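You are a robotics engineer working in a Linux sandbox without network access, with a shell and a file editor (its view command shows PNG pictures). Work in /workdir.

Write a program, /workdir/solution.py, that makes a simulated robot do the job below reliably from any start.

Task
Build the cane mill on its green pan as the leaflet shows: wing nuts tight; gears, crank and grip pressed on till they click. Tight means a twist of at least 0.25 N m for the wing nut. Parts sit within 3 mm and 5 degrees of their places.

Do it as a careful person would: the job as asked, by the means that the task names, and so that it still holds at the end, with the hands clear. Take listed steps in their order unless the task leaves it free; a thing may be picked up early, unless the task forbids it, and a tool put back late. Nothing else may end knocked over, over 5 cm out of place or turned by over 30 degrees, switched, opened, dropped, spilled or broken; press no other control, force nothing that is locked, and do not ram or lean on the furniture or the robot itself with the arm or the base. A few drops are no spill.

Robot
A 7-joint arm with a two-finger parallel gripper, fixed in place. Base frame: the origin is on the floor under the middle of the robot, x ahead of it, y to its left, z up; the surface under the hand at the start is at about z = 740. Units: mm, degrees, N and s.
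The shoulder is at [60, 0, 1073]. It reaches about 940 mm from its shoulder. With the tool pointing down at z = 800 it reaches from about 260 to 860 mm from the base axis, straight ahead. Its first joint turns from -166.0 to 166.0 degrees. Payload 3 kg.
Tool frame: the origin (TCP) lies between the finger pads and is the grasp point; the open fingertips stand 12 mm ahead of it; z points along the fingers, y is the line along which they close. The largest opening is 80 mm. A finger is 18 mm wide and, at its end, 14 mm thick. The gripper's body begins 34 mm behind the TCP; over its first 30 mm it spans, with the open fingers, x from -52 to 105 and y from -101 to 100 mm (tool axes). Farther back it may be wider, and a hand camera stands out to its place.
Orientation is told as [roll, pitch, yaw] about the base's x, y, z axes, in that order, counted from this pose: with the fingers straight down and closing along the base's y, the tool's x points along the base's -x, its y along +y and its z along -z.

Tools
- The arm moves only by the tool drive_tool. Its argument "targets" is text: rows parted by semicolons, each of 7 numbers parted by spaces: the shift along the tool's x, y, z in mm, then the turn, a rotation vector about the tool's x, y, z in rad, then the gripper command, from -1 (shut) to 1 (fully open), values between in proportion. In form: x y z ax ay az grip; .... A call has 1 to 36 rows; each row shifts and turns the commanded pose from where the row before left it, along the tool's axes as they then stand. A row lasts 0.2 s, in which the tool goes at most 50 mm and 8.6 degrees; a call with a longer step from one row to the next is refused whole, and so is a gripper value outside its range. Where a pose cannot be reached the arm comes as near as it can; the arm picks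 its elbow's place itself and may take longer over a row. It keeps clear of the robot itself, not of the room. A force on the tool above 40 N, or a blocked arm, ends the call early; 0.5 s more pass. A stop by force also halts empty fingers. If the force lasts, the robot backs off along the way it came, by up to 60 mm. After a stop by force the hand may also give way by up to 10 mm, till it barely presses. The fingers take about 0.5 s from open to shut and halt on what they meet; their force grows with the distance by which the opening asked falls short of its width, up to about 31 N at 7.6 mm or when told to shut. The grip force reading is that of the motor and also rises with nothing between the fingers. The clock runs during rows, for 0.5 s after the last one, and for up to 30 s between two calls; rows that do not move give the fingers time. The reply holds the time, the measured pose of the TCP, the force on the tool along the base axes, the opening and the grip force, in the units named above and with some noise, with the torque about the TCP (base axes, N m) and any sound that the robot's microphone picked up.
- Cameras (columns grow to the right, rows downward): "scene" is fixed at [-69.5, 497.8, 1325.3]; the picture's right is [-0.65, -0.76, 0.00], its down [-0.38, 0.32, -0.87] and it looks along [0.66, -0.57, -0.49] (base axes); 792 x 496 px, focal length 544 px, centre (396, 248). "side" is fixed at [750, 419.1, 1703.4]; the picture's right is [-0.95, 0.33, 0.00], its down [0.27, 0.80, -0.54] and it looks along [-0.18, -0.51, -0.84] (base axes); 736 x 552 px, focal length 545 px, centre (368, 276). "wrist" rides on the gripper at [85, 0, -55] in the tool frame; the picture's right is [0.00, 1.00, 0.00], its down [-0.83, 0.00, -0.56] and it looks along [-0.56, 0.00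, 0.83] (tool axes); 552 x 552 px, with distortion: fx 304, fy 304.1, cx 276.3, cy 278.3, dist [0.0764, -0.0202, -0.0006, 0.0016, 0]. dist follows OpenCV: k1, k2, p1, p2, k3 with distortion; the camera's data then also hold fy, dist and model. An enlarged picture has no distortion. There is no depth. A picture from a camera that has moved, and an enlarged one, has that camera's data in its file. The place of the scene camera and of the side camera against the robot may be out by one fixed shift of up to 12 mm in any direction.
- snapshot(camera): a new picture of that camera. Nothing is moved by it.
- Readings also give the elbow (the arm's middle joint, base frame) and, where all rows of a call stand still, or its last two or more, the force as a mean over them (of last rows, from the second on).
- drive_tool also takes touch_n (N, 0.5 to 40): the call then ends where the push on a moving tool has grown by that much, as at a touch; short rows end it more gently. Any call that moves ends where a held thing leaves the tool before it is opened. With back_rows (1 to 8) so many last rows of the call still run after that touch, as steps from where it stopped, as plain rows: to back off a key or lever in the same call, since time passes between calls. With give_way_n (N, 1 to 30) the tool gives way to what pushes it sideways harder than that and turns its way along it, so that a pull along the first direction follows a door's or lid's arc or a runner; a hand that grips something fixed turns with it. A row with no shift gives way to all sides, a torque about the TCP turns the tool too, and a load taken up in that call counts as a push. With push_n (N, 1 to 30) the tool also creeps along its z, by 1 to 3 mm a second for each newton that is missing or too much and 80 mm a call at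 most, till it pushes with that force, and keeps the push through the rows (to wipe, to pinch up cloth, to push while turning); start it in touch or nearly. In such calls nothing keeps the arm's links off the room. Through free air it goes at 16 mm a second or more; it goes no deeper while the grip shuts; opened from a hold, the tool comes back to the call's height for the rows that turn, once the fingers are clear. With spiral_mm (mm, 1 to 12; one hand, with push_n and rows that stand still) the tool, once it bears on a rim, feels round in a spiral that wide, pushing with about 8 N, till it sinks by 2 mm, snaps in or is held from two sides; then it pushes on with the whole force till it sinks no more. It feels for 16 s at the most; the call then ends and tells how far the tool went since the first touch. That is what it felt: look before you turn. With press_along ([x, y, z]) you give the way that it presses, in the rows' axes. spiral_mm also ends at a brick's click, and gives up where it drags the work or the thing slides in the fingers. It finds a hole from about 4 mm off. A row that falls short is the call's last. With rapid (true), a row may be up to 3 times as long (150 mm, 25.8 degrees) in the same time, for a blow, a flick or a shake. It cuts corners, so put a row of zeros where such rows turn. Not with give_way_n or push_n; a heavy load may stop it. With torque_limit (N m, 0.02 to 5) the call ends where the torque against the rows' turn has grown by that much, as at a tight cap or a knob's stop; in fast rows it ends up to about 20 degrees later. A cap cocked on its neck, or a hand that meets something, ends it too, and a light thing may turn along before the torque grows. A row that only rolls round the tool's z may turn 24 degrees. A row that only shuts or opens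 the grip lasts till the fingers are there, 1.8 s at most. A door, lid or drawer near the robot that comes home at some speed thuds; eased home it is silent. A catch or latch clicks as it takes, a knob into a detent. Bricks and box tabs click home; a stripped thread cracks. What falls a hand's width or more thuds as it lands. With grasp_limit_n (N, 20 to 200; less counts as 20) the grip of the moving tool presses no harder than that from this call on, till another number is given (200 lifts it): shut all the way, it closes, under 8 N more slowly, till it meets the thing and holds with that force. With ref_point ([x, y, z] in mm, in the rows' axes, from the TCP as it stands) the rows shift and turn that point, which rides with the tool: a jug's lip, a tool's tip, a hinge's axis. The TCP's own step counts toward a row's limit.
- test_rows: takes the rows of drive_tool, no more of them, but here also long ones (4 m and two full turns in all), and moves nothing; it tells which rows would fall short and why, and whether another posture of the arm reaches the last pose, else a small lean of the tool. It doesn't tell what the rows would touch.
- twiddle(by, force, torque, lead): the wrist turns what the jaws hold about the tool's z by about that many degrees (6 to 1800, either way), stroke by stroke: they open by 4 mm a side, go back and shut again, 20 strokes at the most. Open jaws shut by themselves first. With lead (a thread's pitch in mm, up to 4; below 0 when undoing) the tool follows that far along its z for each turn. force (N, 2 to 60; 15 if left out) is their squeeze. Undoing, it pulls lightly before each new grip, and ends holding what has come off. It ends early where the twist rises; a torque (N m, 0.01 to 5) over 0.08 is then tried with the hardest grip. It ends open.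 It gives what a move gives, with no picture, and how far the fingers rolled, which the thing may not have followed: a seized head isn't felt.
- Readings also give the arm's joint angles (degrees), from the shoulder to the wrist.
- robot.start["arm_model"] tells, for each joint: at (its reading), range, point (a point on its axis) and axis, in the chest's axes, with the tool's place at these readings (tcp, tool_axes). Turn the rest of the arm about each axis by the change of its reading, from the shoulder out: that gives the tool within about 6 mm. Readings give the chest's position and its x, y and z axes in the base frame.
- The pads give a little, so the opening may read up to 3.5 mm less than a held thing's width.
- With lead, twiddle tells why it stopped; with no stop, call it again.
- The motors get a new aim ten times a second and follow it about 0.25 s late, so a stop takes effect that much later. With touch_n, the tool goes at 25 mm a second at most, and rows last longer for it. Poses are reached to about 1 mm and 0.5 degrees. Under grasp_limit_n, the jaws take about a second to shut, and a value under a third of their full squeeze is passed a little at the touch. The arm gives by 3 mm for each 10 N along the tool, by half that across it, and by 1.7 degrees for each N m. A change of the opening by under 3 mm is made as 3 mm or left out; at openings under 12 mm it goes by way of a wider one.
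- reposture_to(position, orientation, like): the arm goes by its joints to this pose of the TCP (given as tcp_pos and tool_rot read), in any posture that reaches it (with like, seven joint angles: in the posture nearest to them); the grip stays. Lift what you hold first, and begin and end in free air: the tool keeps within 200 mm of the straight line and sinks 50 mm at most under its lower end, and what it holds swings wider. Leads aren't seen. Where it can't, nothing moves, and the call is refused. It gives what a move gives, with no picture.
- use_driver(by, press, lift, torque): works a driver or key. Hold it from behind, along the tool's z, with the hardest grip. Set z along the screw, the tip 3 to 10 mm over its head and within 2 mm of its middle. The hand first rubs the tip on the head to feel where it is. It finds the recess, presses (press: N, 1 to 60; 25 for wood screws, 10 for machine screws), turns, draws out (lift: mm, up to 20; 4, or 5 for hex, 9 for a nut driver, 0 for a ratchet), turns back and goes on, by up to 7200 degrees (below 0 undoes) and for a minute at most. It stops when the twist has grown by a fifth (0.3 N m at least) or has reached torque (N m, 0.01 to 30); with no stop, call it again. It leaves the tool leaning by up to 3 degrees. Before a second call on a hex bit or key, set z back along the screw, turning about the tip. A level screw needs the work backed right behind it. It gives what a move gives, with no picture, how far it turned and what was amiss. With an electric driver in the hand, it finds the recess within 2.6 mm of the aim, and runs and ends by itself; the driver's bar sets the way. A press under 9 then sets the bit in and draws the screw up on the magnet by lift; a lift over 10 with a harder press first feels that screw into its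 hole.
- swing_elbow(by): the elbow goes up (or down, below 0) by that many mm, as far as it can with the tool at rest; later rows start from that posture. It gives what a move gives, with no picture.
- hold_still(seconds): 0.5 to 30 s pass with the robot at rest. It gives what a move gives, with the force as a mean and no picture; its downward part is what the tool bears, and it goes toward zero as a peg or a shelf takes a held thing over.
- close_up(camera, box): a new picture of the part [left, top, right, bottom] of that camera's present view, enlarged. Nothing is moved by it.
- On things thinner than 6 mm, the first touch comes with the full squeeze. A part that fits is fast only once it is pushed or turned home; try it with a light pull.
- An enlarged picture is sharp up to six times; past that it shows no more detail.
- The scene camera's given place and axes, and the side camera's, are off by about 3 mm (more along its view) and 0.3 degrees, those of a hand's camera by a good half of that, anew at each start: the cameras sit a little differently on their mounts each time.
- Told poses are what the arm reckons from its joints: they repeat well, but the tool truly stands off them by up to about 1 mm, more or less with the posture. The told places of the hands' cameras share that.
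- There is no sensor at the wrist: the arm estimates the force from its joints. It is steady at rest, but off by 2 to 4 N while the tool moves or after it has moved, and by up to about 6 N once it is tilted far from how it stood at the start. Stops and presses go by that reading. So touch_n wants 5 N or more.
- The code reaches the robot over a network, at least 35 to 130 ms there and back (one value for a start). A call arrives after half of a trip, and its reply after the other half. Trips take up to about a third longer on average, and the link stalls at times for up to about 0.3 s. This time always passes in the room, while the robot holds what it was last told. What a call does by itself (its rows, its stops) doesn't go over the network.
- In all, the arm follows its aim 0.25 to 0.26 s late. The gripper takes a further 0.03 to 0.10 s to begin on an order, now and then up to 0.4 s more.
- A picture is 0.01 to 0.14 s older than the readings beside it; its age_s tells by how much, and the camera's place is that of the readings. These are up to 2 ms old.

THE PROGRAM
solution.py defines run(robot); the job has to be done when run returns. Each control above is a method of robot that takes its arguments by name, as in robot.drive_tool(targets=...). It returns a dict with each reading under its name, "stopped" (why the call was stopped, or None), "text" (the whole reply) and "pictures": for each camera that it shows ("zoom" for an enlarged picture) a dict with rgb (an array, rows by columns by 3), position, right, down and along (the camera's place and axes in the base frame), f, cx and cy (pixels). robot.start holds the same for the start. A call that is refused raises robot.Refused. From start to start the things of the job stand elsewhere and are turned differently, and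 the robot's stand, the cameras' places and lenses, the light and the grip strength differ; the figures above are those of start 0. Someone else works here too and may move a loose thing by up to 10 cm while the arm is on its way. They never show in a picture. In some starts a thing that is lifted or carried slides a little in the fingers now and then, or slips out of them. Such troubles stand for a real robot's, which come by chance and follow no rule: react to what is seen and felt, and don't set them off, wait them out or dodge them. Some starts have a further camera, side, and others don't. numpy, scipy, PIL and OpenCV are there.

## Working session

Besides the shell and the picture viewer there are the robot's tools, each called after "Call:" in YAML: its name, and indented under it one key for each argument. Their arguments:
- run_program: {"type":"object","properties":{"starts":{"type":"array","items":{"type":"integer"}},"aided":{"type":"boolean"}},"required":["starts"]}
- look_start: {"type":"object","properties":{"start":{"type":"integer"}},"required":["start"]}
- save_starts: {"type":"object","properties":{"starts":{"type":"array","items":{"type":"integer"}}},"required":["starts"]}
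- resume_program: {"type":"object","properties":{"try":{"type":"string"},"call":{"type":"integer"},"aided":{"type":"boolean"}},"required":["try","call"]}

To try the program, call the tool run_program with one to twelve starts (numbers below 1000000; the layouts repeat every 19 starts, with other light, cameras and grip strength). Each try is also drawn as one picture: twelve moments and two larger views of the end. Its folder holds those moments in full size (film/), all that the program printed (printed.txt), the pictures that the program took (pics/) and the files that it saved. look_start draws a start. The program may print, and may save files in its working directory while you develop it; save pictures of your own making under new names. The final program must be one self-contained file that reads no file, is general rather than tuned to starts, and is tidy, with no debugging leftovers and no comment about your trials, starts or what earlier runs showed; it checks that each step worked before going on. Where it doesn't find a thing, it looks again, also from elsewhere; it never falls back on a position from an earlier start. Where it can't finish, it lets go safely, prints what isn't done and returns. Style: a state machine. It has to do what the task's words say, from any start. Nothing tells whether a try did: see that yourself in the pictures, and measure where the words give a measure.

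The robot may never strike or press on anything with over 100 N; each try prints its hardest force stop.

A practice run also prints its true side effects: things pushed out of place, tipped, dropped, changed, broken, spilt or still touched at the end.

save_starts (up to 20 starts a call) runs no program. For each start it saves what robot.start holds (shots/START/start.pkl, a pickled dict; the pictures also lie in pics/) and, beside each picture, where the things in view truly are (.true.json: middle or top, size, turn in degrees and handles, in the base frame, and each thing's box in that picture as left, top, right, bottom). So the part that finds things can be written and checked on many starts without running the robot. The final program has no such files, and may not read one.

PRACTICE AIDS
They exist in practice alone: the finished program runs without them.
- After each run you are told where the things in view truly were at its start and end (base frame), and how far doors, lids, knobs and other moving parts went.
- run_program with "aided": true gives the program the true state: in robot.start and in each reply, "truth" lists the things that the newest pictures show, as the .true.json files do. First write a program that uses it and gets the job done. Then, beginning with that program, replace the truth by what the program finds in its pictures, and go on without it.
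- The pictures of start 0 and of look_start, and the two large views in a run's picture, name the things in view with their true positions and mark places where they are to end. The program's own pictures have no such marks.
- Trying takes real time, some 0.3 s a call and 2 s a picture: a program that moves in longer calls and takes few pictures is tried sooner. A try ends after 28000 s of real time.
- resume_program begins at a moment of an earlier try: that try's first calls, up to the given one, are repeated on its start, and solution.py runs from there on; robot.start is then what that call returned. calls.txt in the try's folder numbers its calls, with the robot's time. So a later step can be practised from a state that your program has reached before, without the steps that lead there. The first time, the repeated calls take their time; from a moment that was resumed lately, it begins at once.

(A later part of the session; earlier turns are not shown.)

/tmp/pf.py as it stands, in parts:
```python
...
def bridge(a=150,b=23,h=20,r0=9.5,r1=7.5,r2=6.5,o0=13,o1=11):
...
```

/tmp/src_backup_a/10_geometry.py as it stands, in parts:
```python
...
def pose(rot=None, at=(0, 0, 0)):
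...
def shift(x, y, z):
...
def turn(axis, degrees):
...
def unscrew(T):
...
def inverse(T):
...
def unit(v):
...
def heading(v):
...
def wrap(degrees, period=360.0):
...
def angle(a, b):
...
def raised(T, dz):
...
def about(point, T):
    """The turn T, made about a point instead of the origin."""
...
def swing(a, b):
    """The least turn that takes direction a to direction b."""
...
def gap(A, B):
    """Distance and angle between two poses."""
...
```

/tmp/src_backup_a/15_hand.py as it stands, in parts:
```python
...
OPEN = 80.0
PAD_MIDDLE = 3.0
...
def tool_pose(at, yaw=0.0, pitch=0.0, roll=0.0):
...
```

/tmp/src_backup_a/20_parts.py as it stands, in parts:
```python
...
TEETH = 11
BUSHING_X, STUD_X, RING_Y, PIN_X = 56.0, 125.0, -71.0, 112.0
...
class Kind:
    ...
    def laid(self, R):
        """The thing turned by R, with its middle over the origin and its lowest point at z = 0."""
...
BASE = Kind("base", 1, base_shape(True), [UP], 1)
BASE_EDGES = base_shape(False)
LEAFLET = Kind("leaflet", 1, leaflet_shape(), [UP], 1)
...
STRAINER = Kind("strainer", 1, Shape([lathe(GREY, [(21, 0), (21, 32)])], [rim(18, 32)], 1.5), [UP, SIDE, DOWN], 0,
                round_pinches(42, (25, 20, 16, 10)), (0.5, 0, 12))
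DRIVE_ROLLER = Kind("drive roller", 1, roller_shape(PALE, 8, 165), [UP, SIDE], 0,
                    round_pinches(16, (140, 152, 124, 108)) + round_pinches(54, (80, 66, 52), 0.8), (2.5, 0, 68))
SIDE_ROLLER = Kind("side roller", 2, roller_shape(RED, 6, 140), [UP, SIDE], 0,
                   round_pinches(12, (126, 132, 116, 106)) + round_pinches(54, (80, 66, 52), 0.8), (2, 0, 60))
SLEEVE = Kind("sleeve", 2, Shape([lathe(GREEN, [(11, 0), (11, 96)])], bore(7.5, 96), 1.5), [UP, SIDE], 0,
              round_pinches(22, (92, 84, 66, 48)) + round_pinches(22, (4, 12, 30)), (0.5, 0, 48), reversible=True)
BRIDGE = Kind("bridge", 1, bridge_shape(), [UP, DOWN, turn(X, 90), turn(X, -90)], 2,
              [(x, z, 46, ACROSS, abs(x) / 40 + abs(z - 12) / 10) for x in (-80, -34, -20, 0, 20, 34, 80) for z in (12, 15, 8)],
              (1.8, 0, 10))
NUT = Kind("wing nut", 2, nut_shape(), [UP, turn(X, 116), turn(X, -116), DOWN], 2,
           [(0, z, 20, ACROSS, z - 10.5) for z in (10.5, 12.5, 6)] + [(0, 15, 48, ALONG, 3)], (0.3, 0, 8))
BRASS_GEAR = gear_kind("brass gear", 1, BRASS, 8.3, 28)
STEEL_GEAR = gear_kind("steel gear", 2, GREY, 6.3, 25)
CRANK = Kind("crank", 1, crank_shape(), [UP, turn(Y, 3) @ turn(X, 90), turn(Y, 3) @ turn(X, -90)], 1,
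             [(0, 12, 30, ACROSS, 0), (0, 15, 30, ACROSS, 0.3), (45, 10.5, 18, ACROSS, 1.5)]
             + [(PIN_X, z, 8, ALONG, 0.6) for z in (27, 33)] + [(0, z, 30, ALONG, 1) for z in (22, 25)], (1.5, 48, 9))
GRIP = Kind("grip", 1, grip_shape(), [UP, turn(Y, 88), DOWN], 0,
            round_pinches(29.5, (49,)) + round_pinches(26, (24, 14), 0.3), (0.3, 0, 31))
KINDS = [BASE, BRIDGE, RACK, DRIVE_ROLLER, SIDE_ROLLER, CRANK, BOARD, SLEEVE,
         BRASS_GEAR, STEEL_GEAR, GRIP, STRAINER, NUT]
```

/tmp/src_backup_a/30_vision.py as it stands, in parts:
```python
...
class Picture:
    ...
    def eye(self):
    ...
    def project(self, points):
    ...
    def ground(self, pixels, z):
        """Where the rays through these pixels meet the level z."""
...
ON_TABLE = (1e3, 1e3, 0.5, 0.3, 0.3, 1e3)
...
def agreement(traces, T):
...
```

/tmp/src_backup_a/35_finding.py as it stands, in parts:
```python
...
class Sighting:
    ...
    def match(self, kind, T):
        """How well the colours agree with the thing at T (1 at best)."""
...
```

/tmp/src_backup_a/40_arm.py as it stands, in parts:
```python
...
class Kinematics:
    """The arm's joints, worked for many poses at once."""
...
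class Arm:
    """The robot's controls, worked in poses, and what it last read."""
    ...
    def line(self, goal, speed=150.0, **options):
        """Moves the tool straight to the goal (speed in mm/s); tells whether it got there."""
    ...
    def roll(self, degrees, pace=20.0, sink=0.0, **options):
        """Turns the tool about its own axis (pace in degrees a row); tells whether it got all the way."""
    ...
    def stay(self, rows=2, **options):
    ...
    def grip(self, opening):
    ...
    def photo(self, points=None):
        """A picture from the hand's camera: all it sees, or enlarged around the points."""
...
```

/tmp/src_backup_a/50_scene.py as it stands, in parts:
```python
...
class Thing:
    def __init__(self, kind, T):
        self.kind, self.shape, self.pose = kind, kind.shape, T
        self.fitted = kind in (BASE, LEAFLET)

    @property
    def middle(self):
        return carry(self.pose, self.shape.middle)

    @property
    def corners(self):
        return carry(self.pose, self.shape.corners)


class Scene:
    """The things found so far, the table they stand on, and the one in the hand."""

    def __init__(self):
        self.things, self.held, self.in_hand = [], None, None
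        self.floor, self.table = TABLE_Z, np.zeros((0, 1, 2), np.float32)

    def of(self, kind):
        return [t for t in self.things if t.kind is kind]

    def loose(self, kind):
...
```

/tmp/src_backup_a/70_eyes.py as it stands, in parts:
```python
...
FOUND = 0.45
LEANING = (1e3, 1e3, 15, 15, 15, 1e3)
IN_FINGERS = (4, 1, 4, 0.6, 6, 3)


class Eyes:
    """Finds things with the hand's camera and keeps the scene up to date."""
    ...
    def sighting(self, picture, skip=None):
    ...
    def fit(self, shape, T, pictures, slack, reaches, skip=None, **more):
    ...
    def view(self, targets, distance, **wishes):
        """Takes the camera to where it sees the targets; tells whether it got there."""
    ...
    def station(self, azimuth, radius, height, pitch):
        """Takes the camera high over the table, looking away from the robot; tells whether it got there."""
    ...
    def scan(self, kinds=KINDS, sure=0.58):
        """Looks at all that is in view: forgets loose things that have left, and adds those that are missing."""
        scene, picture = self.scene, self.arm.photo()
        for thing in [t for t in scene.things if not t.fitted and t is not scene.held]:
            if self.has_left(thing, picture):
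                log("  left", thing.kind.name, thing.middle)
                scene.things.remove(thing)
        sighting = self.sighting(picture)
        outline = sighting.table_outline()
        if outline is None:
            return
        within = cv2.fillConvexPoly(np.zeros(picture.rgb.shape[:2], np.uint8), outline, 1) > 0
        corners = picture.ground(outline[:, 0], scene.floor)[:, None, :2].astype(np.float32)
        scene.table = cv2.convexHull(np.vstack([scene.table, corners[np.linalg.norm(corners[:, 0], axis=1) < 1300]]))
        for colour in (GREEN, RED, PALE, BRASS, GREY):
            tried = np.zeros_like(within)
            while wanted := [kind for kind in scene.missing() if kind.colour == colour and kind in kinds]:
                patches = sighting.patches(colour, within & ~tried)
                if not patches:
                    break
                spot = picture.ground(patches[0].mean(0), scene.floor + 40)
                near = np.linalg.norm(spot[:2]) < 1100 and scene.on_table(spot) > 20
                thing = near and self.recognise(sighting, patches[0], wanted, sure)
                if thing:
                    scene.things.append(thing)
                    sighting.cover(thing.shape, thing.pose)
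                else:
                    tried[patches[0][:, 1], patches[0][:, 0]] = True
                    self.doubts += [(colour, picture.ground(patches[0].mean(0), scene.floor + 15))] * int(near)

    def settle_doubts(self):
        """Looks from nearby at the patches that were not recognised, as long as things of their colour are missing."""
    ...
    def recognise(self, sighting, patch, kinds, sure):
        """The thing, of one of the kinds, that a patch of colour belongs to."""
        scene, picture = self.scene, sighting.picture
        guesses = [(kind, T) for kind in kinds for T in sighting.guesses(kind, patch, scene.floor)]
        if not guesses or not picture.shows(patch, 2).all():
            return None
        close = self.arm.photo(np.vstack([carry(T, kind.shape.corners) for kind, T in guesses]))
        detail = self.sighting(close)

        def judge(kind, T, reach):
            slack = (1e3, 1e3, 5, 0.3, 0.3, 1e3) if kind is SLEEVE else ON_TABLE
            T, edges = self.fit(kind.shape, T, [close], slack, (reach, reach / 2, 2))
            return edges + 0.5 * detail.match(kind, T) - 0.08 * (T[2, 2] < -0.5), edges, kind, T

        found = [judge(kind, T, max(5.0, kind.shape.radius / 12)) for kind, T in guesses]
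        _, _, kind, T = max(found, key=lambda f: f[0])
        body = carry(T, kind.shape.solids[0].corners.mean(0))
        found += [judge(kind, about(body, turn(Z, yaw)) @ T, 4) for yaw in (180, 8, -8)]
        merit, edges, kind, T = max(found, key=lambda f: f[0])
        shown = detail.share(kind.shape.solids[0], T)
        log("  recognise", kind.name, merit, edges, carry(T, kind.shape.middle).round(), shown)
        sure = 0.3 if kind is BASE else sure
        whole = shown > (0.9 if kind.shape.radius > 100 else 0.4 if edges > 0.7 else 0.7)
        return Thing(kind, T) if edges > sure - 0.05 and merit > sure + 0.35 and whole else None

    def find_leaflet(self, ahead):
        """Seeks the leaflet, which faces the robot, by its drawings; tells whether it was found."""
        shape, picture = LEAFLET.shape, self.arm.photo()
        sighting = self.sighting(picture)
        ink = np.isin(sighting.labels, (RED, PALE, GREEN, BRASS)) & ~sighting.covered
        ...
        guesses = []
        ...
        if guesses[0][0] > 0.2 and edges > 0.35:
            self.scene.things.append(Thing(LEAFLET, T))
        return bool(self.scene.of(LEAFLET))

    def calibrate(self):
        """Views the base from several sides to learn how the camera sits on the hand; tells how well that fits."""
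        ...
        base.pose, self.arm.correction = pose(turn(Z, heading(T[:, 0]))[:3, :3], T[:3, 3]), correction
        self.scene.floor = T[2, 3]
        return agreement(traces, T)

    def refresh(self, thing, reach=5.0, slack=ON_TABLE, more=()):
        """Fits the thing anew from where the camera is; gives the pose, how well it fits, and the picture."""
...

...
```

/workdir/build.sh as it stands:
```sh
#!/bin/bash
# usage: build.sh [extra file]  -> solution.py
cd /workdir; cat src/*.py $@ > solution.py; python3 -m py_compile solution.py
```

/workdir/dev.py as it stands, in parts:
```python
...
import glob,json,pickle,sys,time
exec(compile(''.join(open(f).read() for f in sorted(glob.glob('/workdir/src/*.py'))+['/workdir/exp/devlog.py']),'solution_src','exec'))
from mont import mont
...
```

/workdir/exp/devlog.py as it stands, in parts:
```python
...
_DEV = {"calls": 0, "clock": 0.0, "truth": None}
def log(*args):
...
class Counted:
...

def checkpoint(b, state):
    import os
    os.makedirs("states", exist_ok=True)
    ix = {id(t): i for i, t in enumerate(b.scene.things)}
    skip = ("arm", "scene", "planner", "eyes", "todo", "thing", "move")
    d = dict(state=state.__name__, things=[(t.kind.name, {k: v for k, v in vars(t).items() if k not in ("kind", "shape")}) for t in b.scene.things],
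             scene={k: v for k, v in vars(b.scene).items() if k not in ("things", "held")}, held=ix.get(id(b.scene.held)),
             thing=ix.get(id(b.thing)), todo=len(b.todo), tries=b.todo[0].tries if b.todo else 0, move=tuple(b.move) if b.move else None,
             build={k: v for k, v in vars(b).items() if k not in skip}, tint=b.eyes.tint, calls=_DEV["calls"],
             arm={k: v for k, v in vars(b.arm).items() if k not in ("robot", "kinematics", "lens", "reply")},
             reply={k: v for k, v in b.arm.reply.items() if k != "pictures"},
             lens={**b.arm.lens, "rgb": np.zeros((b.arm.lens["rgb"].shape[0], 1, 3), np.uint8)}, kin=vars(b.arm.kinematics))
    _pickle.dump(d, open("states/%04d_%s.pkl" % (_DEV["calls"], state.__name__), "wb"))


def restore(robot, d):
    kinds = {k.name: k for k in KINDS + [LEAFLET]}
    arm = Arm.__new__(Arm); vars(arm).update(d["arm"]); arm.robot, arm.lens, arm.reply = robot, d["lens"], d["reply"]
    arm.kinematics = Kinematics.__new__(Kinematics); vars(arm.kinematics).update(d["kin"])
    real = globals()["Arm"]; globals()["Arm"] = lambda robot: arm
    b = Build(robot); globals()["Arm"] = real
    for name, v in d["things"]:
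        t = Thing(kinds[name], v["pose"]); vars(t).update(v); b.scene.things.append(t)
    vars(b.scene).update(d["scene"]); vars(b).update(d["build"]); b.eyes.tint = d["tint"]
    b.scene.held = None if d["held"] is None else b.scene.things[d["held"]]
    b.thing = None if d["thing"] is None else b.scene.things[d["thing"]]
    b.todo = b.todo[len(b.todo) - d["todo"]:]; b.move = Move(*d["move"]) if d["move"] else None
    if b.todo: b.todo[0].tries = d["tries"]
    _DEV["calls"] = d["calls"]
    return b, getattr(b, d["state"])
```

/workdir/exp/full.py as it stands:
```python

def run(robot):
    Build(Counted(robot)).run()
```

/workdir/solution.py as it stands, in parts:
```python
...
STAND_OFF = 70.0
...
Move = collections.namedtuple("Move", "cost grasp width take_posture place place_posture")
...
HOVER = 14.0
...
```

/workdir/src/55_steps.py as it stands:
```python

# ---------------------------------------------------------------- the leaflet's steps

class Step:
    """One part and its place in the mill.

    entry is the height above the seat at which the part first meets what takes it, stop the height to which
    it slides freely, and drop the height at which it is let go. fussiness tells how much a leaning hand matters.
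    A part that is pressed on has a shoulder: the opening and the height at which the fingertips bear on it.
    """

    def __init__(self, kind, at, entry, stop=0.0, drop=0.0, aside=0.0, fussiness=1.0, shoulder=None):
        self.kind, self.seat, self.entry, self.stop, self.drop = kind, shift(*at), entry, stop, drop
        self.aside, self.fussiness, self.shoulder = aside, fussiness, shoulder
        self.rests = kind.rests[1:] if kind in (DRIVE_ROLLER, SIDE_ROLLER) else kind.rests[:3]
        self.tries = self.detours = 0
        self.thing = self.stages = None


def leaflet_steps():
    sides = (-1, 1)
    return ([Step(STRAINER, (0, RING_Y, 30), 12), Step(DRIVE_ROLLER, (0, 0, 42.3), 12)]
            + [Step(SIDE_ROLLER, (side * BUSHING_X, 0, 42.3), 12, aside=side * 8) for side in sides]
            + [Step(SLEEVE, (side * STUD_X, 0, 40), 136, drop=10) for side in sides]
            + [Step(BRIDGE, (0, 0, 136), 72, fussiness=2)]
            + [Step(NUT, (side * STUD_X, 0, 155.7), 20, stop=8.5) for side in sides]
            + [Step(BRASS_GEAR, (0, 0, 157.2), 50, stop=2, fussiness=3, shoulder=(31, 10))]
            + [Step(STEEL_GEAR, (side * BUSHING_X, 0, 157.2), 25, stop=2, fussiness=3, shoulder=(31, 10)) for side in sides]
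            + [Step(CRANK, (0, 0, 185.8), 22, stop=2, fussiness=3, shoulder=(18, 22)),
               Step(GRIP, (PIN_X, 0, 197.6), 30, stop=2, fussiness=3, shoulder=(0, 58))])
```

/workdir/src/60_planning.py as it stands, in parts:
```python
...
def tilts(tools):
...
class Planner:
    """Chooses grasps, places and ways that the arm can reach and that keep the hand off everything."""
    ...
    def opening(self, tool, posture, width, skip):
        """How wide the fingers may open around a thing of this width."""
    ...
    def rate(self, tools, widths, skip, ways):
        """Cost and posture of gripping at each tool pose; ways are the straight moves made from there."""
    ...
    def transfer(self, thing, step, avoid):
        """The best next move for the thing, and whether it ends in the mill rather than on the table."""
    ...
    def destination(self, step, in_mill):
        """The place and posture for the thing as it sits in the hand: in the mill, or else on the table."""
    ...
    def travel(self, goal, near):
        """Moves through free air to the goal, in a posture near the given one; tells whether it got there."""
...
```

```bash
cd /workdir && python3 - <<'P'
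def sub(f,a,b):
    s=open(f).read(); assert s.count(a)==1,(f,a,s.count(a)); open(f,'w').write(s.replace(a,b))
f='src/50_scene.py'
sub(f,'''        self.fitted = kind in (BASE, LEAFLET)
''','''        self.fitted = kind in (BASE, LEAFLET)
        self.picture = None
''')
sub(f,'''        return carry(self.pose, self.shape.corners)
''','''        return carry(self.pose, self.shape.corners)

    @property
    def marks(self):
        """A few points spread over the thing."""
        skin = self.shape.skin(max(4, self.shape.radius // 5))
        return carry(self.pose, skin[::len(skin) // 40 + 1])
''')
sub(f,'''    """The things found so far, the table they stand on, and the one in the hand."""
''','''    """The things found so far, the one in the hand, the table, and the spots where things were lost from sight."""
''')
sub(f,"self.things, self.held, self.in_hand = [], None, None","self.things, self.held, self.in_hand, self.lost = [], None, None, []")
sub(f,'''    @property
    def mill(self):''','''    def forget(self, thing):
        self.things.remove(thing)
        self.lost.append((thing.kind, np.r_[thing.middle[:2], self.floor + 20]))

    @property
    def mill(self):''')
open('src/55_steps.py','w').write('''

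# ---------------------------------------------------------------- the leaflet's steps

class Step:
    """One part and its place in the mill.

    entry is the height above the seat at which the part first meets what takes it, stop the height to which
    it slides freely, and drop the height at which it is let go. fussiness tells how much a leaning hand matters.
    A part that is pressed on has a shoulder (the opening and the height at which the fingertips bear on it),
    and goes on a shaft (the step that brought the shaft, and the shaft's tip in that part's frame).
    """

    def __init__(self, kind, at, entry, stop=0.0, drop=0.0, aside=0.0, fussiness=1.0, shoulder=None, shaft=None):
        self.kind, self.seat, self.entry, self.stop, self.drop = kind, shift(*at), entry, stop, drop
        self.aside, self.fussiness, self.shoulder, self.shaft = aside, fussiness, shoulder, shaft
        self.rests = kind.rests[1:] if kind in (DRIVE_ROLLER, SIDE_ROLLER) else kind.rests[:3]
        self.tries = self.detours = 0
        self.thing = self.stages = None


def leaflet_steps():
    sides = (-1, 1)
    pressed = functools.partial(Step, stop=2.5, fussiness=3)
    drive = Step(DRIVE_ROLLER, (0, 0, 42.3), 12)
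    rollers = [Step(SIDE_ROLLER, (side * BUSHING_X, 0, 42.3), 12, aside=side * 8) for side in sides]
    crank = pressed(CRANK, (0, 0, 185.8), 22, shoulder=(18, 22), shaft=(drive, (0, 0, 165)))
    return [Step(STRAINER, (0, RING_Y, 30), 12), drive, *rollers,
            *[Step(SLEEVE, (side * STUD_X, 0, 40), 136, drop=10) for side in sides],
            Step(BRIDGE, (0, 0, 136), 72, fussiness=2),
            *[Step(NUT, (side * STUD_X, 0, 155.7), 20, stop=8.5) for side in sides],
            pressed(BRASS_GEAR, (0, 0, 157.2), 50, shoulder=(31, 10), shaft=(drive, (0, 0, 165))),
            *[pressed(STEEL_GEAR, (side * BUSHING_X, 0, 157.2), 25, shoulder=(31, 10), shaft=(roller, (0, 0, 140)))
              for side, roller in zip(sides, rollers)],
            crank, pressed(GRIP, (PIN_X, 0, 197.6), 30, shoulder=(0, 58), shaft=(crank, (PIN_X, 0, 42)))]
''')
f='src/70_eyes.py'
sub(f,'''LEANING = (1e3, 1e3, 15, 15, 15, 1e3)
IN_FINGERS = (4, 1, 4, 0.6, 6, 3)
''','''CLEARLY = 0.62
AS_SEEN = (20, 20, 1, 1, 1, 20)
IN_MILL = (4, 4, 3, 2, 2, 6)
IN_FINGERS = (4, 1, 4, 0.8, 6, 4)
''')
sub(f,'''                scene.things.remove(thing)
        sighting''','''                scene.forget(thing)
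        sighting''')
sub(f,'''        return Thing(kind, T) if edges > sure - 0.05 and merit > sure + 0.35 and whole else None
''','''        if edges < sure - 0.05 or merit < sure + 0.35 or not whole:
            return None
        thing = Thing(kind, T)
        thing.picture = close
        return thing

    def search(self, kinds):
        """Looks around the spots where things were lost, and then over the whole table, for the missing kinds."""
        scene, ahead = self.scene, heading(self.scene.mill[:, 1])

        def missing():
            return [kind for kind in scene.missing() if kind in kinds]

        while scene.lost:
            kind, spot = scene.lost.pop()
            if kind in scene.missing() and self.view(spot, 420):
                self.scan()
                self.settle_doubts()
        for azimuths, radius, pitch in (((0, -44, 44, -22, 22), 380, 12), ((-70, 70, -35, 35, 0), 420, 30)):
            for azimuth in azimuths:
                if missing() and self.station(ahead + azimuth, radius, 470, pitch):
                    self.scan()
            self.settle_doubts()
''')
sub(f,'''        self.scene.floor = T[2, 3]
        return agreement(traces, T)
''','''        self.relevel(T[2, 3])
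        return agreement(traces, T)

    def relevel(self, floor):
        """Fits the things again in the pictures they were found in, now that camera and table are better known."""
        rise, self.scene.floor = floor - self.scene.floor, floor
        for thing in self.scene.things:
            if thing.picture and thing.kind is not BASE:
                picture = thing.picture
                pixel = picture.project(thing.middle)
                picture.camera = picture.told @ self.arm.correction
                T = pose(at=picture.ground(pixel, thing.middle[2] + rise) - thing.middle) @ thing.pose
                thing.pose = self.fit(thing.shape, T, [picture], ON_TABLE, (3, 1.5), thing)[0]
''')
sub(f,'''            self.scene.things.append(Thing(LEAFLET, T))
''','''            self.scene.things.append(Thing(LEAFLET, T))
            self.scene.things[-1].picture = picture
''')
s=open(f).read()
s=s[:s.index('    def refresh(')]+'''    def best_fit(self, thing, guesses, picture, slack, reaches, **more):
        """The best fit of the thing from the guesses, tried in order until one fits clearly."""
        best = thing.pose, 0.0
        for guess in guesses:
            T, edges = self.fit(thing.shape, guess, [picture], slack, reaches, thing, **more)
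            if edges > best[1] + 0.02:
                best = T, edges
            if best[1] > CLEARLY:
                break
        return best

    def confirm(self, thing, slack=AS_SEEN):
        """Fits the thing anew from where the camera is; tells whether it is about where it was thought to be."""
        picture = self.arm.photo(np.vstack([thing.corners + offset for offset in (8, -8)]))
        nearby = [carry(turn(Z, a), (9, 0, 0)) for a in range(0, 360, 60)] if slack is AS_SEEN else [4 * Z, 9 * Z]
        guesses = [pose(at=offset) @ thing.pose for offset in [0 * Z] + nearby]
        T, edges = self.best_fit(thing, guesses, picture, slack, (6, 3, 1.2))
        colour = self.sighting(picture, thing).match(thing.kind, T)
        log("  confirm", thing.kind.name, edges, colour, carry(T, thing.shape.middle) - thing.middle, gap(T, thing.pose)[1])
        if edges > FOUND:
            thing.pose = T
        return edges > FOUND

    def inspect(self, thing, slack=AS_SEEN):
        """Confirms the thing from a good viewpoint, or else from a second one."""
        looks = []
        for _ in range(2):
            if self.view(thing.marks, 170 + thing.shape.radius, unlike=looks, skip=thing):
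                if self.confirm(thing, slack):
                    return True
                looks.append((self.arm.tool @ self.arm.mount)[:3, 2])
        return False

    def check_held(self, also=()):
        """Measures how the held thing sits in the fingers; gives how well it fits, and the picture."""
        scene, tool = self.scene, self.arm.tool
        thing = scene.held
        thing.pose = T = tool @ scene.in_hand
        picture = self.arm.photo(np.vstack([thing.corners, thing.corners - 10 * Z, *also]))
        pads, closing = carry(tool, PAD_MIDDLE * Z), tool[:3, 1]
        down = unit(closing * closing[2] - Z)
        changes = [(slide, droop, spin) for slide in (0, 5, 10, 16, 24, -5) for droop in (0, 9, -9, 20, -20)
                   for spin in ((0, 11, -11) if thing.kind.fold == TEETH and not droop else (0,))]
        changes += [(0, side * droop, 0) for droop in (32, 45, 60, 75, 90) for side in (-1, 1)]
        changes.sort(key=lambda change: np.abs(change) @ (1, 0.8, 0.3))
        guesses = (about(pads, turn(closing, droop)) @ pose(at=slide * down) @ T @ turn(Z, spin)
                   for slide, droop, spin in changes)
        across = unit(np.cross(closing, T[:3, 2]))
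        T, edges = self.best_fit(thing, guesses, picture, IN_FINGERS, (4, 2.5, 1.2),
                                 axes=np.column_stack([across, closing, np.cross(across, closing)]))
        log("  held", edges, carry(T, thing.shape.middle) - thing.middle, unscrew(inverse(thing.pose) @ T)[3:] * 57.3)
        if edges > 0.35:
            thing.pose, scene.in_hand = T, inverse(tool) @ T
        return edges, picture

    def check_mill(self, picture):
        """How far the mill seems shifted in this picture, as a pose to apply to places in it."""
        base = self.scene.of(BASE)[0]
        T, edges = self.fit(BASE_EDGES, base.pose, [picture], (1.5, 1.5, 0.3, 0.05, 0.05, 0.3), (3, 1.5, 1), base)
        log("  mill", edges, unscrew(inverse(base.pose) @ T)[[0, 1, 2, 5]] * (1, 1, 1, 57.3))
        return T @ inverse(base.pose) if edges > FOUND else np.eye(4)
'''
open(f,'w').write(s)
P
cat > src/80_build.py <<'P'


# ---------------------------------------------------------------- the job

MOST_TRIES = 12
MOST_STROKES = 24
PITCH = 1.5
TIGHT = 0.7


class Build:
    """The job as a state machine: each state is a method that returns the next one."""

    def __init__(self, robot):
        self.arm, self.scene = Arm(robot), Scene()
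        self.planner = Planner(self.arm, self.scene)
        self.eyes = Eyes(self.arm, self.scene, self.planner)
        self.steps, self.avoid = leaflet_steps(), []
        self.thing = self.move = self.place = self.in_mill = None
        self.misses, self.fast, self.jolted = 0, False, False

    def run(self, state=None):
        state = state or self.find_mill
        while state:
            log("STATE", state.__name__, self.step.kind.name if self.step else "")
            checkpoint(self, state)
            state = state()

    @property
    def step(self):
        """The first step that is not done."""
        return next((step for step in self.steps if not step.thing), None)

    def holds(self):
        return self.arm.opening > 2.5 and "left the tool" not in (self.arm.stopped or "")

    def holding(self, place):
        """The tool pose that brings the held part to a place."""
        return place @ inverse(self.scene.in_hand)

    def offset(self, thing, step):
        """How far the thing is beside and above its seat, and how much it leans."""
        T = inverse(self.scene.mill @ step.seat) @ thing.pose
        T = max((T @ flip for flip in thing.kind.flips), key=lambda T: T[2, 2])
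        return np.linalg.norm(T[:2, 3]), T[2, 3], angle(T[:3, 2], Z)

    def let_go(self):
        """Opens the fingers as far as there is room, and backs the hand away."""
        arm, thing = self.arm, self.thing
        arm.grip(self.planner.opening(arm.tool, arm.posture, self.move.width, thing))
        self.scene.held = None
        arm.line(arm.aim @ shift(0, 0, -BACK_OFF), 80)

    # ---- getting to know the table

    def find_mill(self):
        for azimuth in (0, -44, 44, -88, 88, -22, 22, -66, 66):
            if self.eyes.station(azimuth, 380, 470, 12):
                self.eyes.scan([BASE])
            if self.scene.of(BASE):
                return self.survey
        return self.give_up

    def survey(self):
        eyes, ahead = self.eyes, heading(self.scene.mill[:, 1])
        for azimuth in (0, -20, 20):
            if eyes.station(ahead + azimuth, 380, 450, -15) and eyes.find_leaflet(ahead):
                break
        eyes.search(KINDS)
        log("missing", [k.name for k in self.scene.missing()])
        if not any(eyes.calibrate() > FOUND for _ in range(2)):
            return self.give_up
        log("calibrated", unscrew(self.arm.correction) * (1, 1, 1, 573, 573, 573), self.scene.mill[:3, 3])
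        return self.begin_step

    def begin_step(self):
        """Looks at the shaft, and at the gear to mesh with, if the next part has such."""
        step, scene = self.step, self.scene
        if not step:
            return self.finish
        self.avoid = []
        if step.kind is STEEL_GEAR:
            brass = scene.of(BRASS_GEAR)[0]
            self.eyes.inspect(brass, IN_MILL)
            twist = wrap(heading((inverse(scene.mill) @ brass.pose)[:, 0]), 360 / TEETH)
            step.seat[:3, :3] = turn(Z, -twist / 2)[:3, :3]
        if step.shaft:
            carrier, tip = step.shaft[0].thing, step.shaft[1]
            self.eyes.inspect(carrier, IN_MILL)
            log("  shaft", carry(inverse(scene.mill) @ carrier.pose, tip)[:2] - step.seat[:2, 3])
            step.seat[:2, 3] = carry(inverse(scene.mill) @ carrier.pose, tip)[:2]
        return self.choose

    def search(self):
        """Finds the things that were lost from sight; the step's part may have fallen into its place."""
        scene, step = self.scene, self.step
        seat = scene.mill @ step.seat
        if any(kind is step.kind and np.linalg.norm((spot - seat[:3, 3])[:2]) < 60 for kind, spot in scene.lost):
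            thing = Thing(step.kind, raised(seat, step.stop))
            if self.eyes.inspect(thing, IN_MILL):
                scene.things.append(thing)
        self.eyes.search([step.kind] + [kind for kind, _ in scene.lost])
        log("missing", [k.name for k in self.scene.missing()])
        return self.review if self.jolted else self.choose

    def review(self):
        """After a fall or a knock, makes sure that the parts which only stand in the mill are still there."""
        self.jolted = False
        covered = any(thing.fitted for thing in self.scene.of(BRIDGE))
        for step in self.steps:
            if step.thing and (step.kind is STRAINER or not covered):
                if not self.eyes.inspect(step.thing, IN_MILL):
                    self.scene.forget(step.thing)
                    step.thing = None
        return self.choose

    # ---- taking a part

    def choose(self):
        """Picks a part for the step, sees how it lies now, and plans how to take it."""
        step, scene = self.step, self.scene
        step.tries += 1
        if step.tries > MOST_TRIES:
            return self.give_up
        if scene.lost or not scene.loose(step.kind):
            return self.search
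        for thing in sorted(scene.loose(step.kind), key=lambda t: abs(np.linalg.norm(t.middle[:2]) - 480)):
            if not self.eyes.inspect(thing):
                scene.forget(thing)
                return self.search
            self.eyes.scan()
            if scene.lost:
                return self.search
            self.thing = thing
            self.move, self.in_mill = self.planner.transfer(thing, step, self.avoid)
            if self.move:
                log("  move", self.move.cost, self.in_mill, "grasp at", self.move.grasp[:3, 3], "w", self.move.width, "tilt", tilts((thing.pose @ self.move.grasp)[None]), "at", thing.middle)
                return self.approach
        return self.give_up

    def approach(self):
        """Brings the open hand before the part and makes sure that it still lies there."""
        arm, thing, move = self.arm, self.thing, self.move
        planned = thing.pose
        take = planned @ move.grasp
        if not self.planner.travel(take @ shift(0, 0, -STAND_OFF), move.posture):
            self.avoid.append(move.grasp)
            return self.choose
        arm.grip(self.planner.opening(take, move.posture, move.width, thing))
        if not self.eyes.confirm(thing):
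            self.avoid.append(move.grasp)
            return self.choose
        if not thing.kind.fold:
            thing.pose = thing.pose @ turn(Z, heading((inverse(thing.pose) @ planned)[:, 0]))
        distance, degrees = gap(take, thing.pose @ move.grasp)
        return self.grasp if distance < 5 and degrees < 8 else self.choose

    def grasp(self):
        arm, thing, move = self.arm, self.thing, self.move
        take = thing.pose @ move.grasp
        arm.line(take @ shift(0, 0, -45), 100)
        for _ in range(2):
            if gap(arm.tool, take)[0] > 1.5:
                arm.line(take, 25, touch_n=9)
        log("  at grasp", arm.stopped, unscrew(inverse(take) @ arm.tool)[:3], arm.force)
        if gap(arm.tool, take)[0] < 3:
            arm.grip(0)
            log("  width", arm.opening, move.width, arm.reply["grip_force"], arm.force)
            if move.width - 5.5 < arm.opening < move.width + 3:
                self.scene.held, self.scene.in_hand = thing, inverse(arm.tool) @ thing.pose
                return self.lift
        self.avoid.append(move.grasp)
        self.let_go()
        return self.choose

    def lift(self):
        arm, step = self.arm, self.step
        beside, above, _ = self.offset(self.thing, step)
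        lifted = arm.line(raised(arm.aim, LIFT + (max(0, step.entry - above) if beside < 6 else 0)), 25, touch_n=18)
        if not self.holds():
            return self.recover
        if not lifted and arm.stopped:
            self.avoid.append(self.move.grasp)
            self.let_go()
            return self.choose
        self.eyes.check_held()
        self.misses = 0
        return self.carry

    def recover(self):
        """The part has left the fingers: lets it come to rest, and marks where to look for it."""
        arm, scene, thing = self.arm, self.scene, self.thing
        thing.pose, scene.held = arm.tool @ scene.in_hand, None
        log("  LOST", arm.stopped, arm.opening, thing.middle)
        self.jolted = scene.of(BASE)[0].shape.distance(carry(inverse(scene.mill), (thing.middle * (1, 1, 0) + (scene.floor + 20) * Z)[None]))[0] < 60
        scene.forget(thing)
        arm.stay(10)
        arm.line(arm.aim @ shift(0, 0, -BACK_OFF), 80)
        return self.search

    # ---- bringing it to its place

    def carry(self):
        """Carries the part to above its seat or, if it cannot be fitted as it is held, to a free spot."""
        step = self.step
        found = self.in_mill and self.planner.destination(step, True)
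        self.in_mill = bool(found)
        found = found or self.planner.destination(step, False)
        if not found:
            self.place = self.thing.pose
            return self.set_down
        self.place, posture = found
        above = raised(self.place, HOVER)
        if self.in_mill:
            above = pose(at=self.scene.mill[:3, 0] * step.aside + step.entry * Z) @ above
        arrived = self.planner.travel(self.holding(above), posture)
        log("  carried", arrived, self.in_mill, "tilt", tilts(self.arm.tool[None]), self.arm.opening, self.arm.stopped)
        if not self.holds():
            return self.recover
        if not arrived:
            self.misses += 1
            self.in_mill &= self.misses < 2
            return self.carry if self.misses < 4 else self.give_up
        return self.align if self.in_mill else self.set_down

    def set_down(self):
        """Lays the part on the table, to take it anew."""
        arm, scene, thing = self.arm, self.scene, self.thing
        self.eyes.check_held()
        clear = carry(self.place, thing.shape.corners)[:, 2].min() - scene.floor
        arm.line(self.holding(raised(self.place, 12 - min(clear, 0))), 60)
        arm.line(self.holding(raised(self.place, -clear - 3)), 15, touch_n=6)
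        if not self.holds():
            return self.recover
        thing.pose = arm.tool @ scene.in_hand
        log("  set down", arm.stopped, thing.corners[:, 2].min() - scene.floor, arm.force)
        self.let_go()
        rest = min(thing.kind.rests, key=lambda rest: angle(rest[2, :3], thing.pose[2, :3]))
        settled = thing.kind.laid(swing(thing.pose[:3, :3] @ rest[2, :3], Z) @ thing.pose)
        thing.pose = pose(at=(*thing.middle[:2], scene.floor)) @ settled
        self.step.detours += 1
        self.avoid = []
        return self.choose

    def align(self):
        """Measures the part in the fingers and the mill under it, and sets the one right over the other."""
        arm, step = self.arm, self.step
        before = self.scene.in_hand
        _, picture = self.eyes.check_held([carry(self.place, self.thing.shape.corners)])
        if not self.holds():
            return self.recover
        distance, degrees = gap(self.holding(self.place), self.place @ inverse(before))
        if distance > 4 or degrees > 5:
            arm.line(self.holding(raised(self.place, step.entry + HOVER)), 60)
            return self.carry
        self.eyes.check_mill(picture)
        arm.sounds = ""
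        arm.line(self.holding(raised(self.place, step.entry + HOVER - 4)), 40)
        arm.line(self.holding(raised(self.place, step.entry + 5)), 40)
        arm.stay()
        log("  hover", arm.force, unscrew(inverse(arm.aim) @ arm.tool)[:3])
        return self.insert

    def insert(self):
        """Lowers the part until it bears on its seat."""
        arm, step, thing = self.arm, self.step, self.thing
        thing.pose = arm.tool @ self.scene.in_hand
        goal = step.drop or step.stop - 5
        arm.line(raised(arm.aim, goal - self.offset(thing, step)[1]), 20, touch_n=10)
        if not self.holds():
            return self.recover
        self.eyes.check_held()
        beside, above, lean = self.offset(thing, step)
        log("  inserted", str(arm.stopped)[:18], beside, above, lean, arm.force, arm.torque, arm.sounds.split())
        if above > step.stop + step.drop + 2.5:
            return self.free_part
        self.fast = "snap" in arm.sounds
        return self.press if step.shoulder and not self.fast else self.release

    def free_part(self):
        """The part has stopped short: tries again, then feels for the way in, then takes the part anew."""
        arm, step = self.arm, self.step
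        self.misses += 1
        if self.misses in (2, 4):
            arm.stay(8, push_n=10, spiral_mm=4, press_along=(-arm.aim[2, :3]).tolist())
            log("  spiral", arm.stopped)
            return self.insert if self.holds() else self.recover
        arm.line(raised(arm.aim, step.entry + HOVER - self.offset(self.thing, step)[1]), 40)
        if not self.holds():
            return self.recover
        self.in_mill = self.misses < 5
        return self.align if self.in_mill else self.carry

    def press(self):
        """Presses the part on until it clicks."""
        arm = self.arm
        for force in (20, 30):
            arm.stay(8, push_n=force, press_along=(-arm.aim[2, :3]).tolist())
            self.fast = "snap" in arm.sounds
            log("  pressed", force, str(arm.stopped)[:40], self.fast, arm.force, (arm.tool @ self.scene.in_hand)[2, 3] - self.place[2, 3])
            if self.fast:
                break
        arm.line(raised(arm.aim, 0.3 * force), 15)
        log("  eased", arm.force)
        return self.release

    def release(self):
        self.let_go()
        self.thing.pose = raised(self.place, 0 if self.fast else self.step.stop)
        self.misses = 0
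        return self.check

    def check(self):
        """Sees whether the part sits in its place, and whether it is still to be fastened."""
        step, thing = self.step, self.thing
        seen = self.eyes.confirm(thing, IN_MILL) or self.eyes.inspect(thing, IN_MILL)
        beside, above, lean = self.offset(thing, step)
        log("  check", seen, beside, above, lean, self.fast)
        if not self.fast:
            if not seen:
                self.scene.forget(thing)
                return self.search
            if beside > 3.5 or above > step.stop + 3.5 or lean > 5:
                return self.choose
            if step.kind is NUT or step.shoulder:
                self.misses += 1
                return self.choose if self.misses > 2 else self.tamp if step.shoulder else self.thread
        thing.fitted, step.thing, self.fast = True, thing, False
        return self.begin_step

    # ---- fastening it

    def reach_over(self, point, yaws, opening):
        """Takes the hand, pointing down, to above a point in the mill; gives its pose at the point, or None."""
        tools = np.array([tool_pose(point, yaw) for yaw in yaws])
        cost, postures = self.planner.rate(tools, np.full(len(tools), opening - 8), self.thing,
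                                           [lambda t: shift(0, 0, BACK_OFF) @ t])
        best = cost.argmin()
        if np.isfinite(cost[best]) and self.planner.travel(raised(tools[best], BACK_OFF + 10), postures[best]):
            self.arm.grip(opening)
            return tools[best]
        return None

    def tamp(self):
        """Pushes the part home with the fingertips."""
        arm, (opening, height) = self.arm, self.step.shoulder
        point = self.thing.pose[:3, 3] * (1, 1, 0) + (self.place[2, 3] + height + 12) * Z
        tool = self.reach_over(point, heading(self.scene.mill[:, 0]) + np.arange(0, 360, 30), opening)
        if tool is not None:
            arm.sounds = ""
            arm.line(raised(tool, 10), 80)
            arm.line(raised(tool, -13), 8, touch_n=36)
            self.fast = "snap" in arm.sounds
            log("  tamped", arm.stopped, self.fast, arm.force, arm.tool[2, 3] - tool[2, 3])
            arm.line(raised(tool, BACK_OFF), 80)
        return self.check

    def thread(self):
        """Turns the nut down stroke by stroke, looking at it after each, until it is tight on the bridge."""
        arm, nut = self.arm, self.thing
        tool = self.reach_over(nut.pose[:3, 3] + 15 * Z, heading(nut.pose[:, 0]) + np.array([0, 180]), 58)
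        if tool is None:
            return self.give_up
        self.eyes.confirm(nut, IN_MILL)
        for _ in range(MOST_STROKES):
            back = wrap(heading(arm.tool[:, 0]) - heading(nut.pose[:, 0]), 180)
            wrist = math.degrees(arm.posture[6]) + back
            arm.roll(back - 180 * math.floor((wrist + 195) / 180) + 0.01, 23)
            arm.line(tool_pose(nut.pose[:3, 3] + 15 * Z, heading(-arm.tool[:, 0])), 50)
            arm.grip(0)
            before, stroke = arm.tool, min(300, 108 - math.degrees(arm.posture[6]))
            arm.roll(stroke, 12, PITCH * stroke / 360, torque_limit=TIGHT)
            tight = "torque" in (arm.stopped or "")
            turned = heading(arm.tool[:, 0]) - heading(before[:, 0])
            arm.grip(58)
            guess = about(nut.pose[:3, 3], turn(Z, turned)) @ raised(nut.pose, arm.tool[2, 3] - before[2, 3])
            nut.pose, edges = self.eyes.best_fit(nut, [guess @ turn(Z, slip) for slip in (0, 15, 30, 45, 70)],
                                                 arm.photo(carry(guess, nut.shape.corners)), (2, 2, 3, 1, 1, 20), (3, 1.5, 1))
            log("  stroke", stroke, tight, edges, self.offset(nut, self.step)[1])
            self.fast = tight and self.offset(nut, self.step)[1] < 2
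            if self.fast:
                break
        arm.line(raised(arm.aim, BACK_OFF), 100)
        return self.check

    # ---- ending

    def finish(self):
        self.eyes.station(heading(self.scene.mill[:, 1]), 380, 470, 12)
        self.arm.grip(OPEN)
        print("Not done: " + ", ".join(step.kind.name for step in self.steps if not step.thing) if self.step else "Done.")

    def give_up(self):
        """Lays down what the hand holds, and ends."""
        arm = self.arm
        if self.scene.held:
            thing = self.scene.held
            thing.pose = arm.tool @ self.scene.in_hand
            arm.line(raised(arm.aim, self.scene.floor - thing.corners[:, 2].min()), 25, touch_n=6)
            self.let_go()
        if self.scene.of(BASE):
            return self.finish
        print("Not done: the mill's base was not found.")
        return None
P
python3 - <<'P'
s=open('/workdir/exp/devlog.py').read()
a=s.index('def checkpoint'); b=s.index('def run(robot)')
s=s[:a]+'''def checkpoint(b, state):
    import os
    os.makedirs("states", exist_ok=True)
    ix = {id(t): i for i, t in enumerate(b.scene.things)}
    skip = ("arm", "scene", "planner", "eyes", "steps", "thing", "move")
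    d = dict(state=state.__name__, things=[(t.kind.name, {k: v for k, v in vars(t).items() if k not in ("kind", "shape", "picture")}) for t in b.scene.things],
             scene={k: v for k, v in vars(b.scene).items() if k not in ("things", "held", "lost")}, held=ix.get(id(b.scene.held)),
             lost=[(k.name, p) for k, p in b.scene.lost], thing=ix.get(id(b.thing)),
             steps=[(ix.get(id(s.thing)), s.tries, s.detours, s.seat) for s in b.steps], move=tuple(b.move) if b.move else None,
             build={k: v for k, v in vars(b).items() if k not in skip}, tint=b.eyes.tint, calls=_DEV["calls"],
             arm={k: v for k, v in vars(b.arm).items() if k not in ("robot", "kinematics", "lens", "reply")},
             reply={k: v for k, v in b.arm.reply.items() if k != "pictures"},
             lens={**b.arm.lens, "rgb": np.zeros((b.arm.lens["rgb"].shape[0], 1, 3), np.uint8)}, kin=vars(b.arm.kinematics))
    _pickle.dump(d, open("states/%04d_%s.pkl" % (_DEV["calls"], state.__name__), "wb"))
    if _DEV.get("stop") == state.__name__:
        raise _Stop


class _Stop(Exception):
    pass


def restore(robot, d):
    kinds = {k.name: k for k in KINDS + [LEAFLET]}
    arm = Arm.__new__(Arm); vars(arm).update(d["arm"]); arm.robot, arm.lens, arm.reply = robot, d["lens"], d["reply"]
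    arm.kinematics = Kinematics.__new__(Kinematics); vars(arm.kinematics).update(d["kin"])
    real = globals()["Arm"]; globals()["Arm"] = lambda robot: arm
    b = Build(robot); globals()["Arm"] = real
    for name, v in d["things"]:
        t = Thing(kinds[name], v["pose"]); vars(t).update(v); b.scene.things.append(t)
    vars(b.scene).update(d["scene"]); vars(b).update(d["build"]); b.eyes.tint = d["tint"]
    thing = lambda i: None if i is None else b.scene.things[i]
    b.scene.held, b.thing, b.scene.lost = thing(d["held"]), thing(d["thing"]), [(kinds[k], p) for k, p in d.get("lost", [])]
    for s, v in zip(b.steps, d.get("steps", [])):
        s.thing, s.tries, s.detours, s.seat = thing(v[0]), *v[1:]
    b.move = Move(*d["move"]) if d["move"] and len(d["move"]) == 4 else None
    _DEV["calls"] = d["calls"]
    return b, getattr(b, d["state"], None)


'''.rstrip()+'\n'
open('/workdir/exp/devlog.py','w').write(s)
P
cat exp/full.py; cat > exp/survey.py <<'P'


def run(robot):
    _DEV["stop"] = "begin_step"
    try:
        Build(Counted(robot)).run()
    except _Stop:
        pass
P
tail -5 exp/devlog.py
```

```text
def run(robot):
    Build(Counted(robot)).run()
    b.thing = None if d["thing"] is None else b.scene.things[d["thing"]]
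    b.todo = b.todo[len(b.todo) - d["todo"]:]; b.move = Move(*d["move"]) if d["move"] else None
    if b.todo: b.todo[0].tries = d["tries"]
    _DEV["calls"] = d["calls"]
    return b, getattr(b, d["state"])Traceback (most recent call last):
  File "<stdin>", line 2, in <module>
ValueError: substring not found
```

```bash
cd /workdir && python3 - <<'P'
s=open('/workdir/exp/devlog.py').read()
a=s.index('def checkpoint')
s=s[:a]+'''def checkpoint(b, state):
    import os
    os.makedirs("states", exist_ok=True)
    ix = {id(t): i for i, t in enumerate(b.scene.things)}
    skip = ("arm", "scene", "planner", "eyes", "steps", "thing", "move")
    d = dict(state=state.__name__, things=[(t.kind.name, {k: v for k, v in vars(t).items() if k not in ("kind", "shape", "picture")}) for t in b.scene.things],
             scene={k: v for k, v in vars(b.scene).items() if k not in ("things", "held", "lost")}, held=ix.get(id(b.scene.held)),
             lost=[(k.name, p) for k, p in b.scene.lost], thing=ix.get(id(b.thing)),
             steps=[(ix.get(id(s.thing)), s.tries, s.detours, s.seat) for s in b.steps], move=tuple(b.move) if b.move else None,
             build={k: v for k, v in vars(b).items() if k not in skip}, tint=b.eyes.tint, calls=_DEV["calls"],
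             arm={k: v for k, v in vars(b.arm).items() if k not in ("robot", "kinematics", "lens", "reply")},
             reply={k: v for k, v in b.arm.reply.items() if k != "pictures"},
             lens={**b.arm.lens, "rgb": np.zeros((b.arm.lens["rgb"].shape[0], 1, 3), np.uint8)}, kin=vars(b.arm.kinematics))
    _pickle.dump(d, open("states/%04d_%s.pkl" % (_DEV["calls"], state.__name__), "wb"))
    if _DEV.get("stop") == state.__name__:
        raise _Stop


class _Stop(Exception):
    pass


def restore(robot, d):
    kinds = {k.name: k for k in KINDS + [LEAFLET]}
    arm = Arm.__new__(Arm); vars(arm).update(d["arm"]); arm.robot, arm.lens, arm.reply = robot, d["lens"], d["reply"]
    arm.kinematics = Kinematics.__new__(Kinematics); vars(arm.kinematics).update(d["kin"])
    real = globals()["Arm"]; globals()["Arm"] = lambda robot: arm
    b = Build(robot); globals()["Arm"] = real
    for name, v in d["things"]:
        t = Thing(kinds[name], v["pose"]); vars(t).update(v); b.scene.things.append(t)
    vars(b.scene).update(d["scene"]); vars(b).update(d["build"]); b.eyes.tint = d["tint"]
    thing = lambda i: None if i is None else b.scene.things[i]
    b.scene.held, b.thing, b.scene.lost = thing(d["held"]), thing(d["thing"]), [(kinds[k], p) for k, p in d.get("lost", [])]
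    for s, v in zip(b.steps, d.get("steps", [])):
        s.thing, s.tries, s.detours, s.seat = thing(v[0]), *v[1:]
    b.move = Move(*d["move"]) if d["move"] and len(d["move"]) == 4 else None
    _DEV["calls"] = d["calls"]
    return b, getattr(b, d["state"], None)
'''
open('/workdir/exp/devlog.py','w').write(s)
P
./build.sh exp/devlog.py exp/survey.py; cat /tmp/cmp.py /tmp/c.py; cat exp/e3.py | tail -12; ls runs/011_start12
```

```text
import sys; sys.path.insert(0,'/tmp'); from c import *
for d in sorted(glob.glob(f'/workdir/runs/{int(sys.argv[1]):03d}_*')):
    n=int(d.split('start')[1])%19
    things,table,floor,corr=pickle.load(open(d+'/scene.pkl','rb'))[:4]
    truth,_=data(n); bad=[]; errs=[]
    for t in truth:
        if t['name'] not in NAMES: continue
        k=NAMES[t['name']]
        e=min([np.linalg.norm(carry(T,k.shape.middle)[:2]-t['centre'][:2]) for nm,T in things if nm==k.name],default=999)
        errs.append(e)
        if e>5: bad.append((k.name,round(e),t['centre']))
    L=[l.strip() for l in open(d+'/log.txt')]
    print(n,'median',np.round(np.median(errs),1),bad,[l.split('] ',1)[1] for l in L if 'missing' in l or 'calib' in l or 'cpu' in l], sum('doubt' in l for l in L),'doubts')
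import sys; sys.path.insert(0,'/workdir')
from dev import *
NAMES={'side roller':SIDE_ROLLER,'drive roller':DRIVE_ROLLER,'spacer sleeve':SLEEVE,'mill bridge':BRIDGE,'juice strainer':STRAINER,'wing nut':NUT,'brass gear':BRASS_GEAR,'steel gear':STEEL_GEAR,'mill crank':CRANK,'crank grip':GRIP,'peg board':BOARD,'roller rack':RACK}
def data(n): return pickle.load(open(f'runs/00{8 if n<10 else 9}_start{n}/out.pkl','rb'))
STARTS=[n for n in range(19) if n!=5]
def truthfit(t,p):
    k=NAMES[t['name']]; c=t['centre']; lying=t['tilt']>45
    rests=[k.rests[0]] if not lying else (k.rests[1:3] if k is CRANK else [k.rests[1]])
    yaws=[t['yaw']] if not lying else [t['yaw']+a for a in (0,90,180,270)]
    if not lying and k.fold==11: yaws=[t['yaw']+a for a in (0,8,16,24)]
    z=748 if k is SLEEVE else 740
    if lying and k is not CRANK: yaws=range(0,360,20)
    return max((fit(k.shape,shift(c[0],c[1],z)@turn(Z,y)@R,[p],ON_TABLE,(5,3,1.5)) for R in rests for y in yaws),key=lambda a:a[1])
def chroma(rgb):
    f=cv2.GaussianBlur(rgb.astype(np.float32),(0,0),1.2)+4
    l=np.log(f); return np.dstack([l[...,0]-l[...,1],l[...,2]-l[...,1],l[...,1]])
if __name__=='__main__':
  res={}; S={}
  for n in STARTS:
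    truth,out=data(n)
    w=[o for o in out if o[0]=='wide'][2]; c=chroma(w[1]['rgb']); tint=np.median(c[70:230,100:450].reshape(-1,3),0)
    line=[]
    for tag,z,tool,t in out:
        if tag!='zoom': continue
        p=Picture(z); T,sc=truthfit(t,p); k=NAMES[t['name']]; res[n,t['name'],tuple(t['centre'])]=(T,sc)
        line.append('%s %.2f'%(k.name[:8],sc))
        if sc<.55: continue
        c=chroma(p.rgb)-tint
        m=cv2.erode(p.silhouette(k.shape,T,k.colour),np.ones((7,7),np.uint8))>0
        S.setdefault(k.name,[]).append(c[m][::37])
        m2=cv2.dilate(p.silhouette(k.shape,T),np.ones((61,61),np.uint8))-cv2.dilate(p.silhouette(k.shape,T),np.ones((11,11),np.uint8))>0
        S.setdefault('table',[]).append(c[m2][::301])
    print(n,tint,min(line,key=lambda s:s[-4:]),np.round(np.mean([float(s[-4:]) for s in line]),2))
  pickle.dump((res,S),open('tmp/col.pkl','wb'))
  ims=[]
  for name,v in S.items():
    v=np.vstack(v); H,_,_=np.histogram2d(v[:,1],v[:,0],bins=(150,150),range=((-2,1),(-1.5,1.5)))
    im=cv2.applyColorMap((255*(H/H.max())**.35).astype(np.uint8),cv2.COLORMAP_INFERNO); im=cv2.resize(im,(450,450),interpolation=cv2.INTER_NEAREST)
    for g in np.arange(-2,1.6,.5):
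        cv2.line(im,(int((g+1.5)*150),0),(int((g+1.5)*150),450),(90,90,90) if g else (0,200,0),1); cv2.line(im,(0,int((g+2)*150)),(450,int((g+2)*150)),(90,90,90) if g else (0,200,0),1)
    cv2.putText(im,name,(5,20),0,.7,(255,255,255),2); ims.append(im)
    print(name,np.percentile(v,[10,50,90],axis=0).T.round(2).tolist())
  mont(ims,5,380)
        if scene.of(BASE): break
    ahead = heading(scene.mill[:, 1])
    log("ahead", ahead)
    for azimuth in (0, -22, -44, 22, 44):
        log("station", azimuth, eyes.station(ahead + azimuth, 380, 470, 12))
        eyes.scan()
    log("missing", [k.name for k in scene.missing()])
    eyes.settle_doubts()
    log("missing", [k.name for k in scene.missing()])
    log("calibrated", eyes.calibrate(), unscrew(arm.correction) * (1, 1, 1, 573, 573, 573), scene.floor)
    log("cpu", _time.process_time() - t0)
    _pickle.dump(([(t.kind.name, t.pose) for t in scene.things], scene.table, scene.floor, arm.correction), open("scene.pkl", "wb"))
calls.txt
film
film.png
log.txt
pics
printed.txt
replies.txt
scene.pkl
solution.py
```

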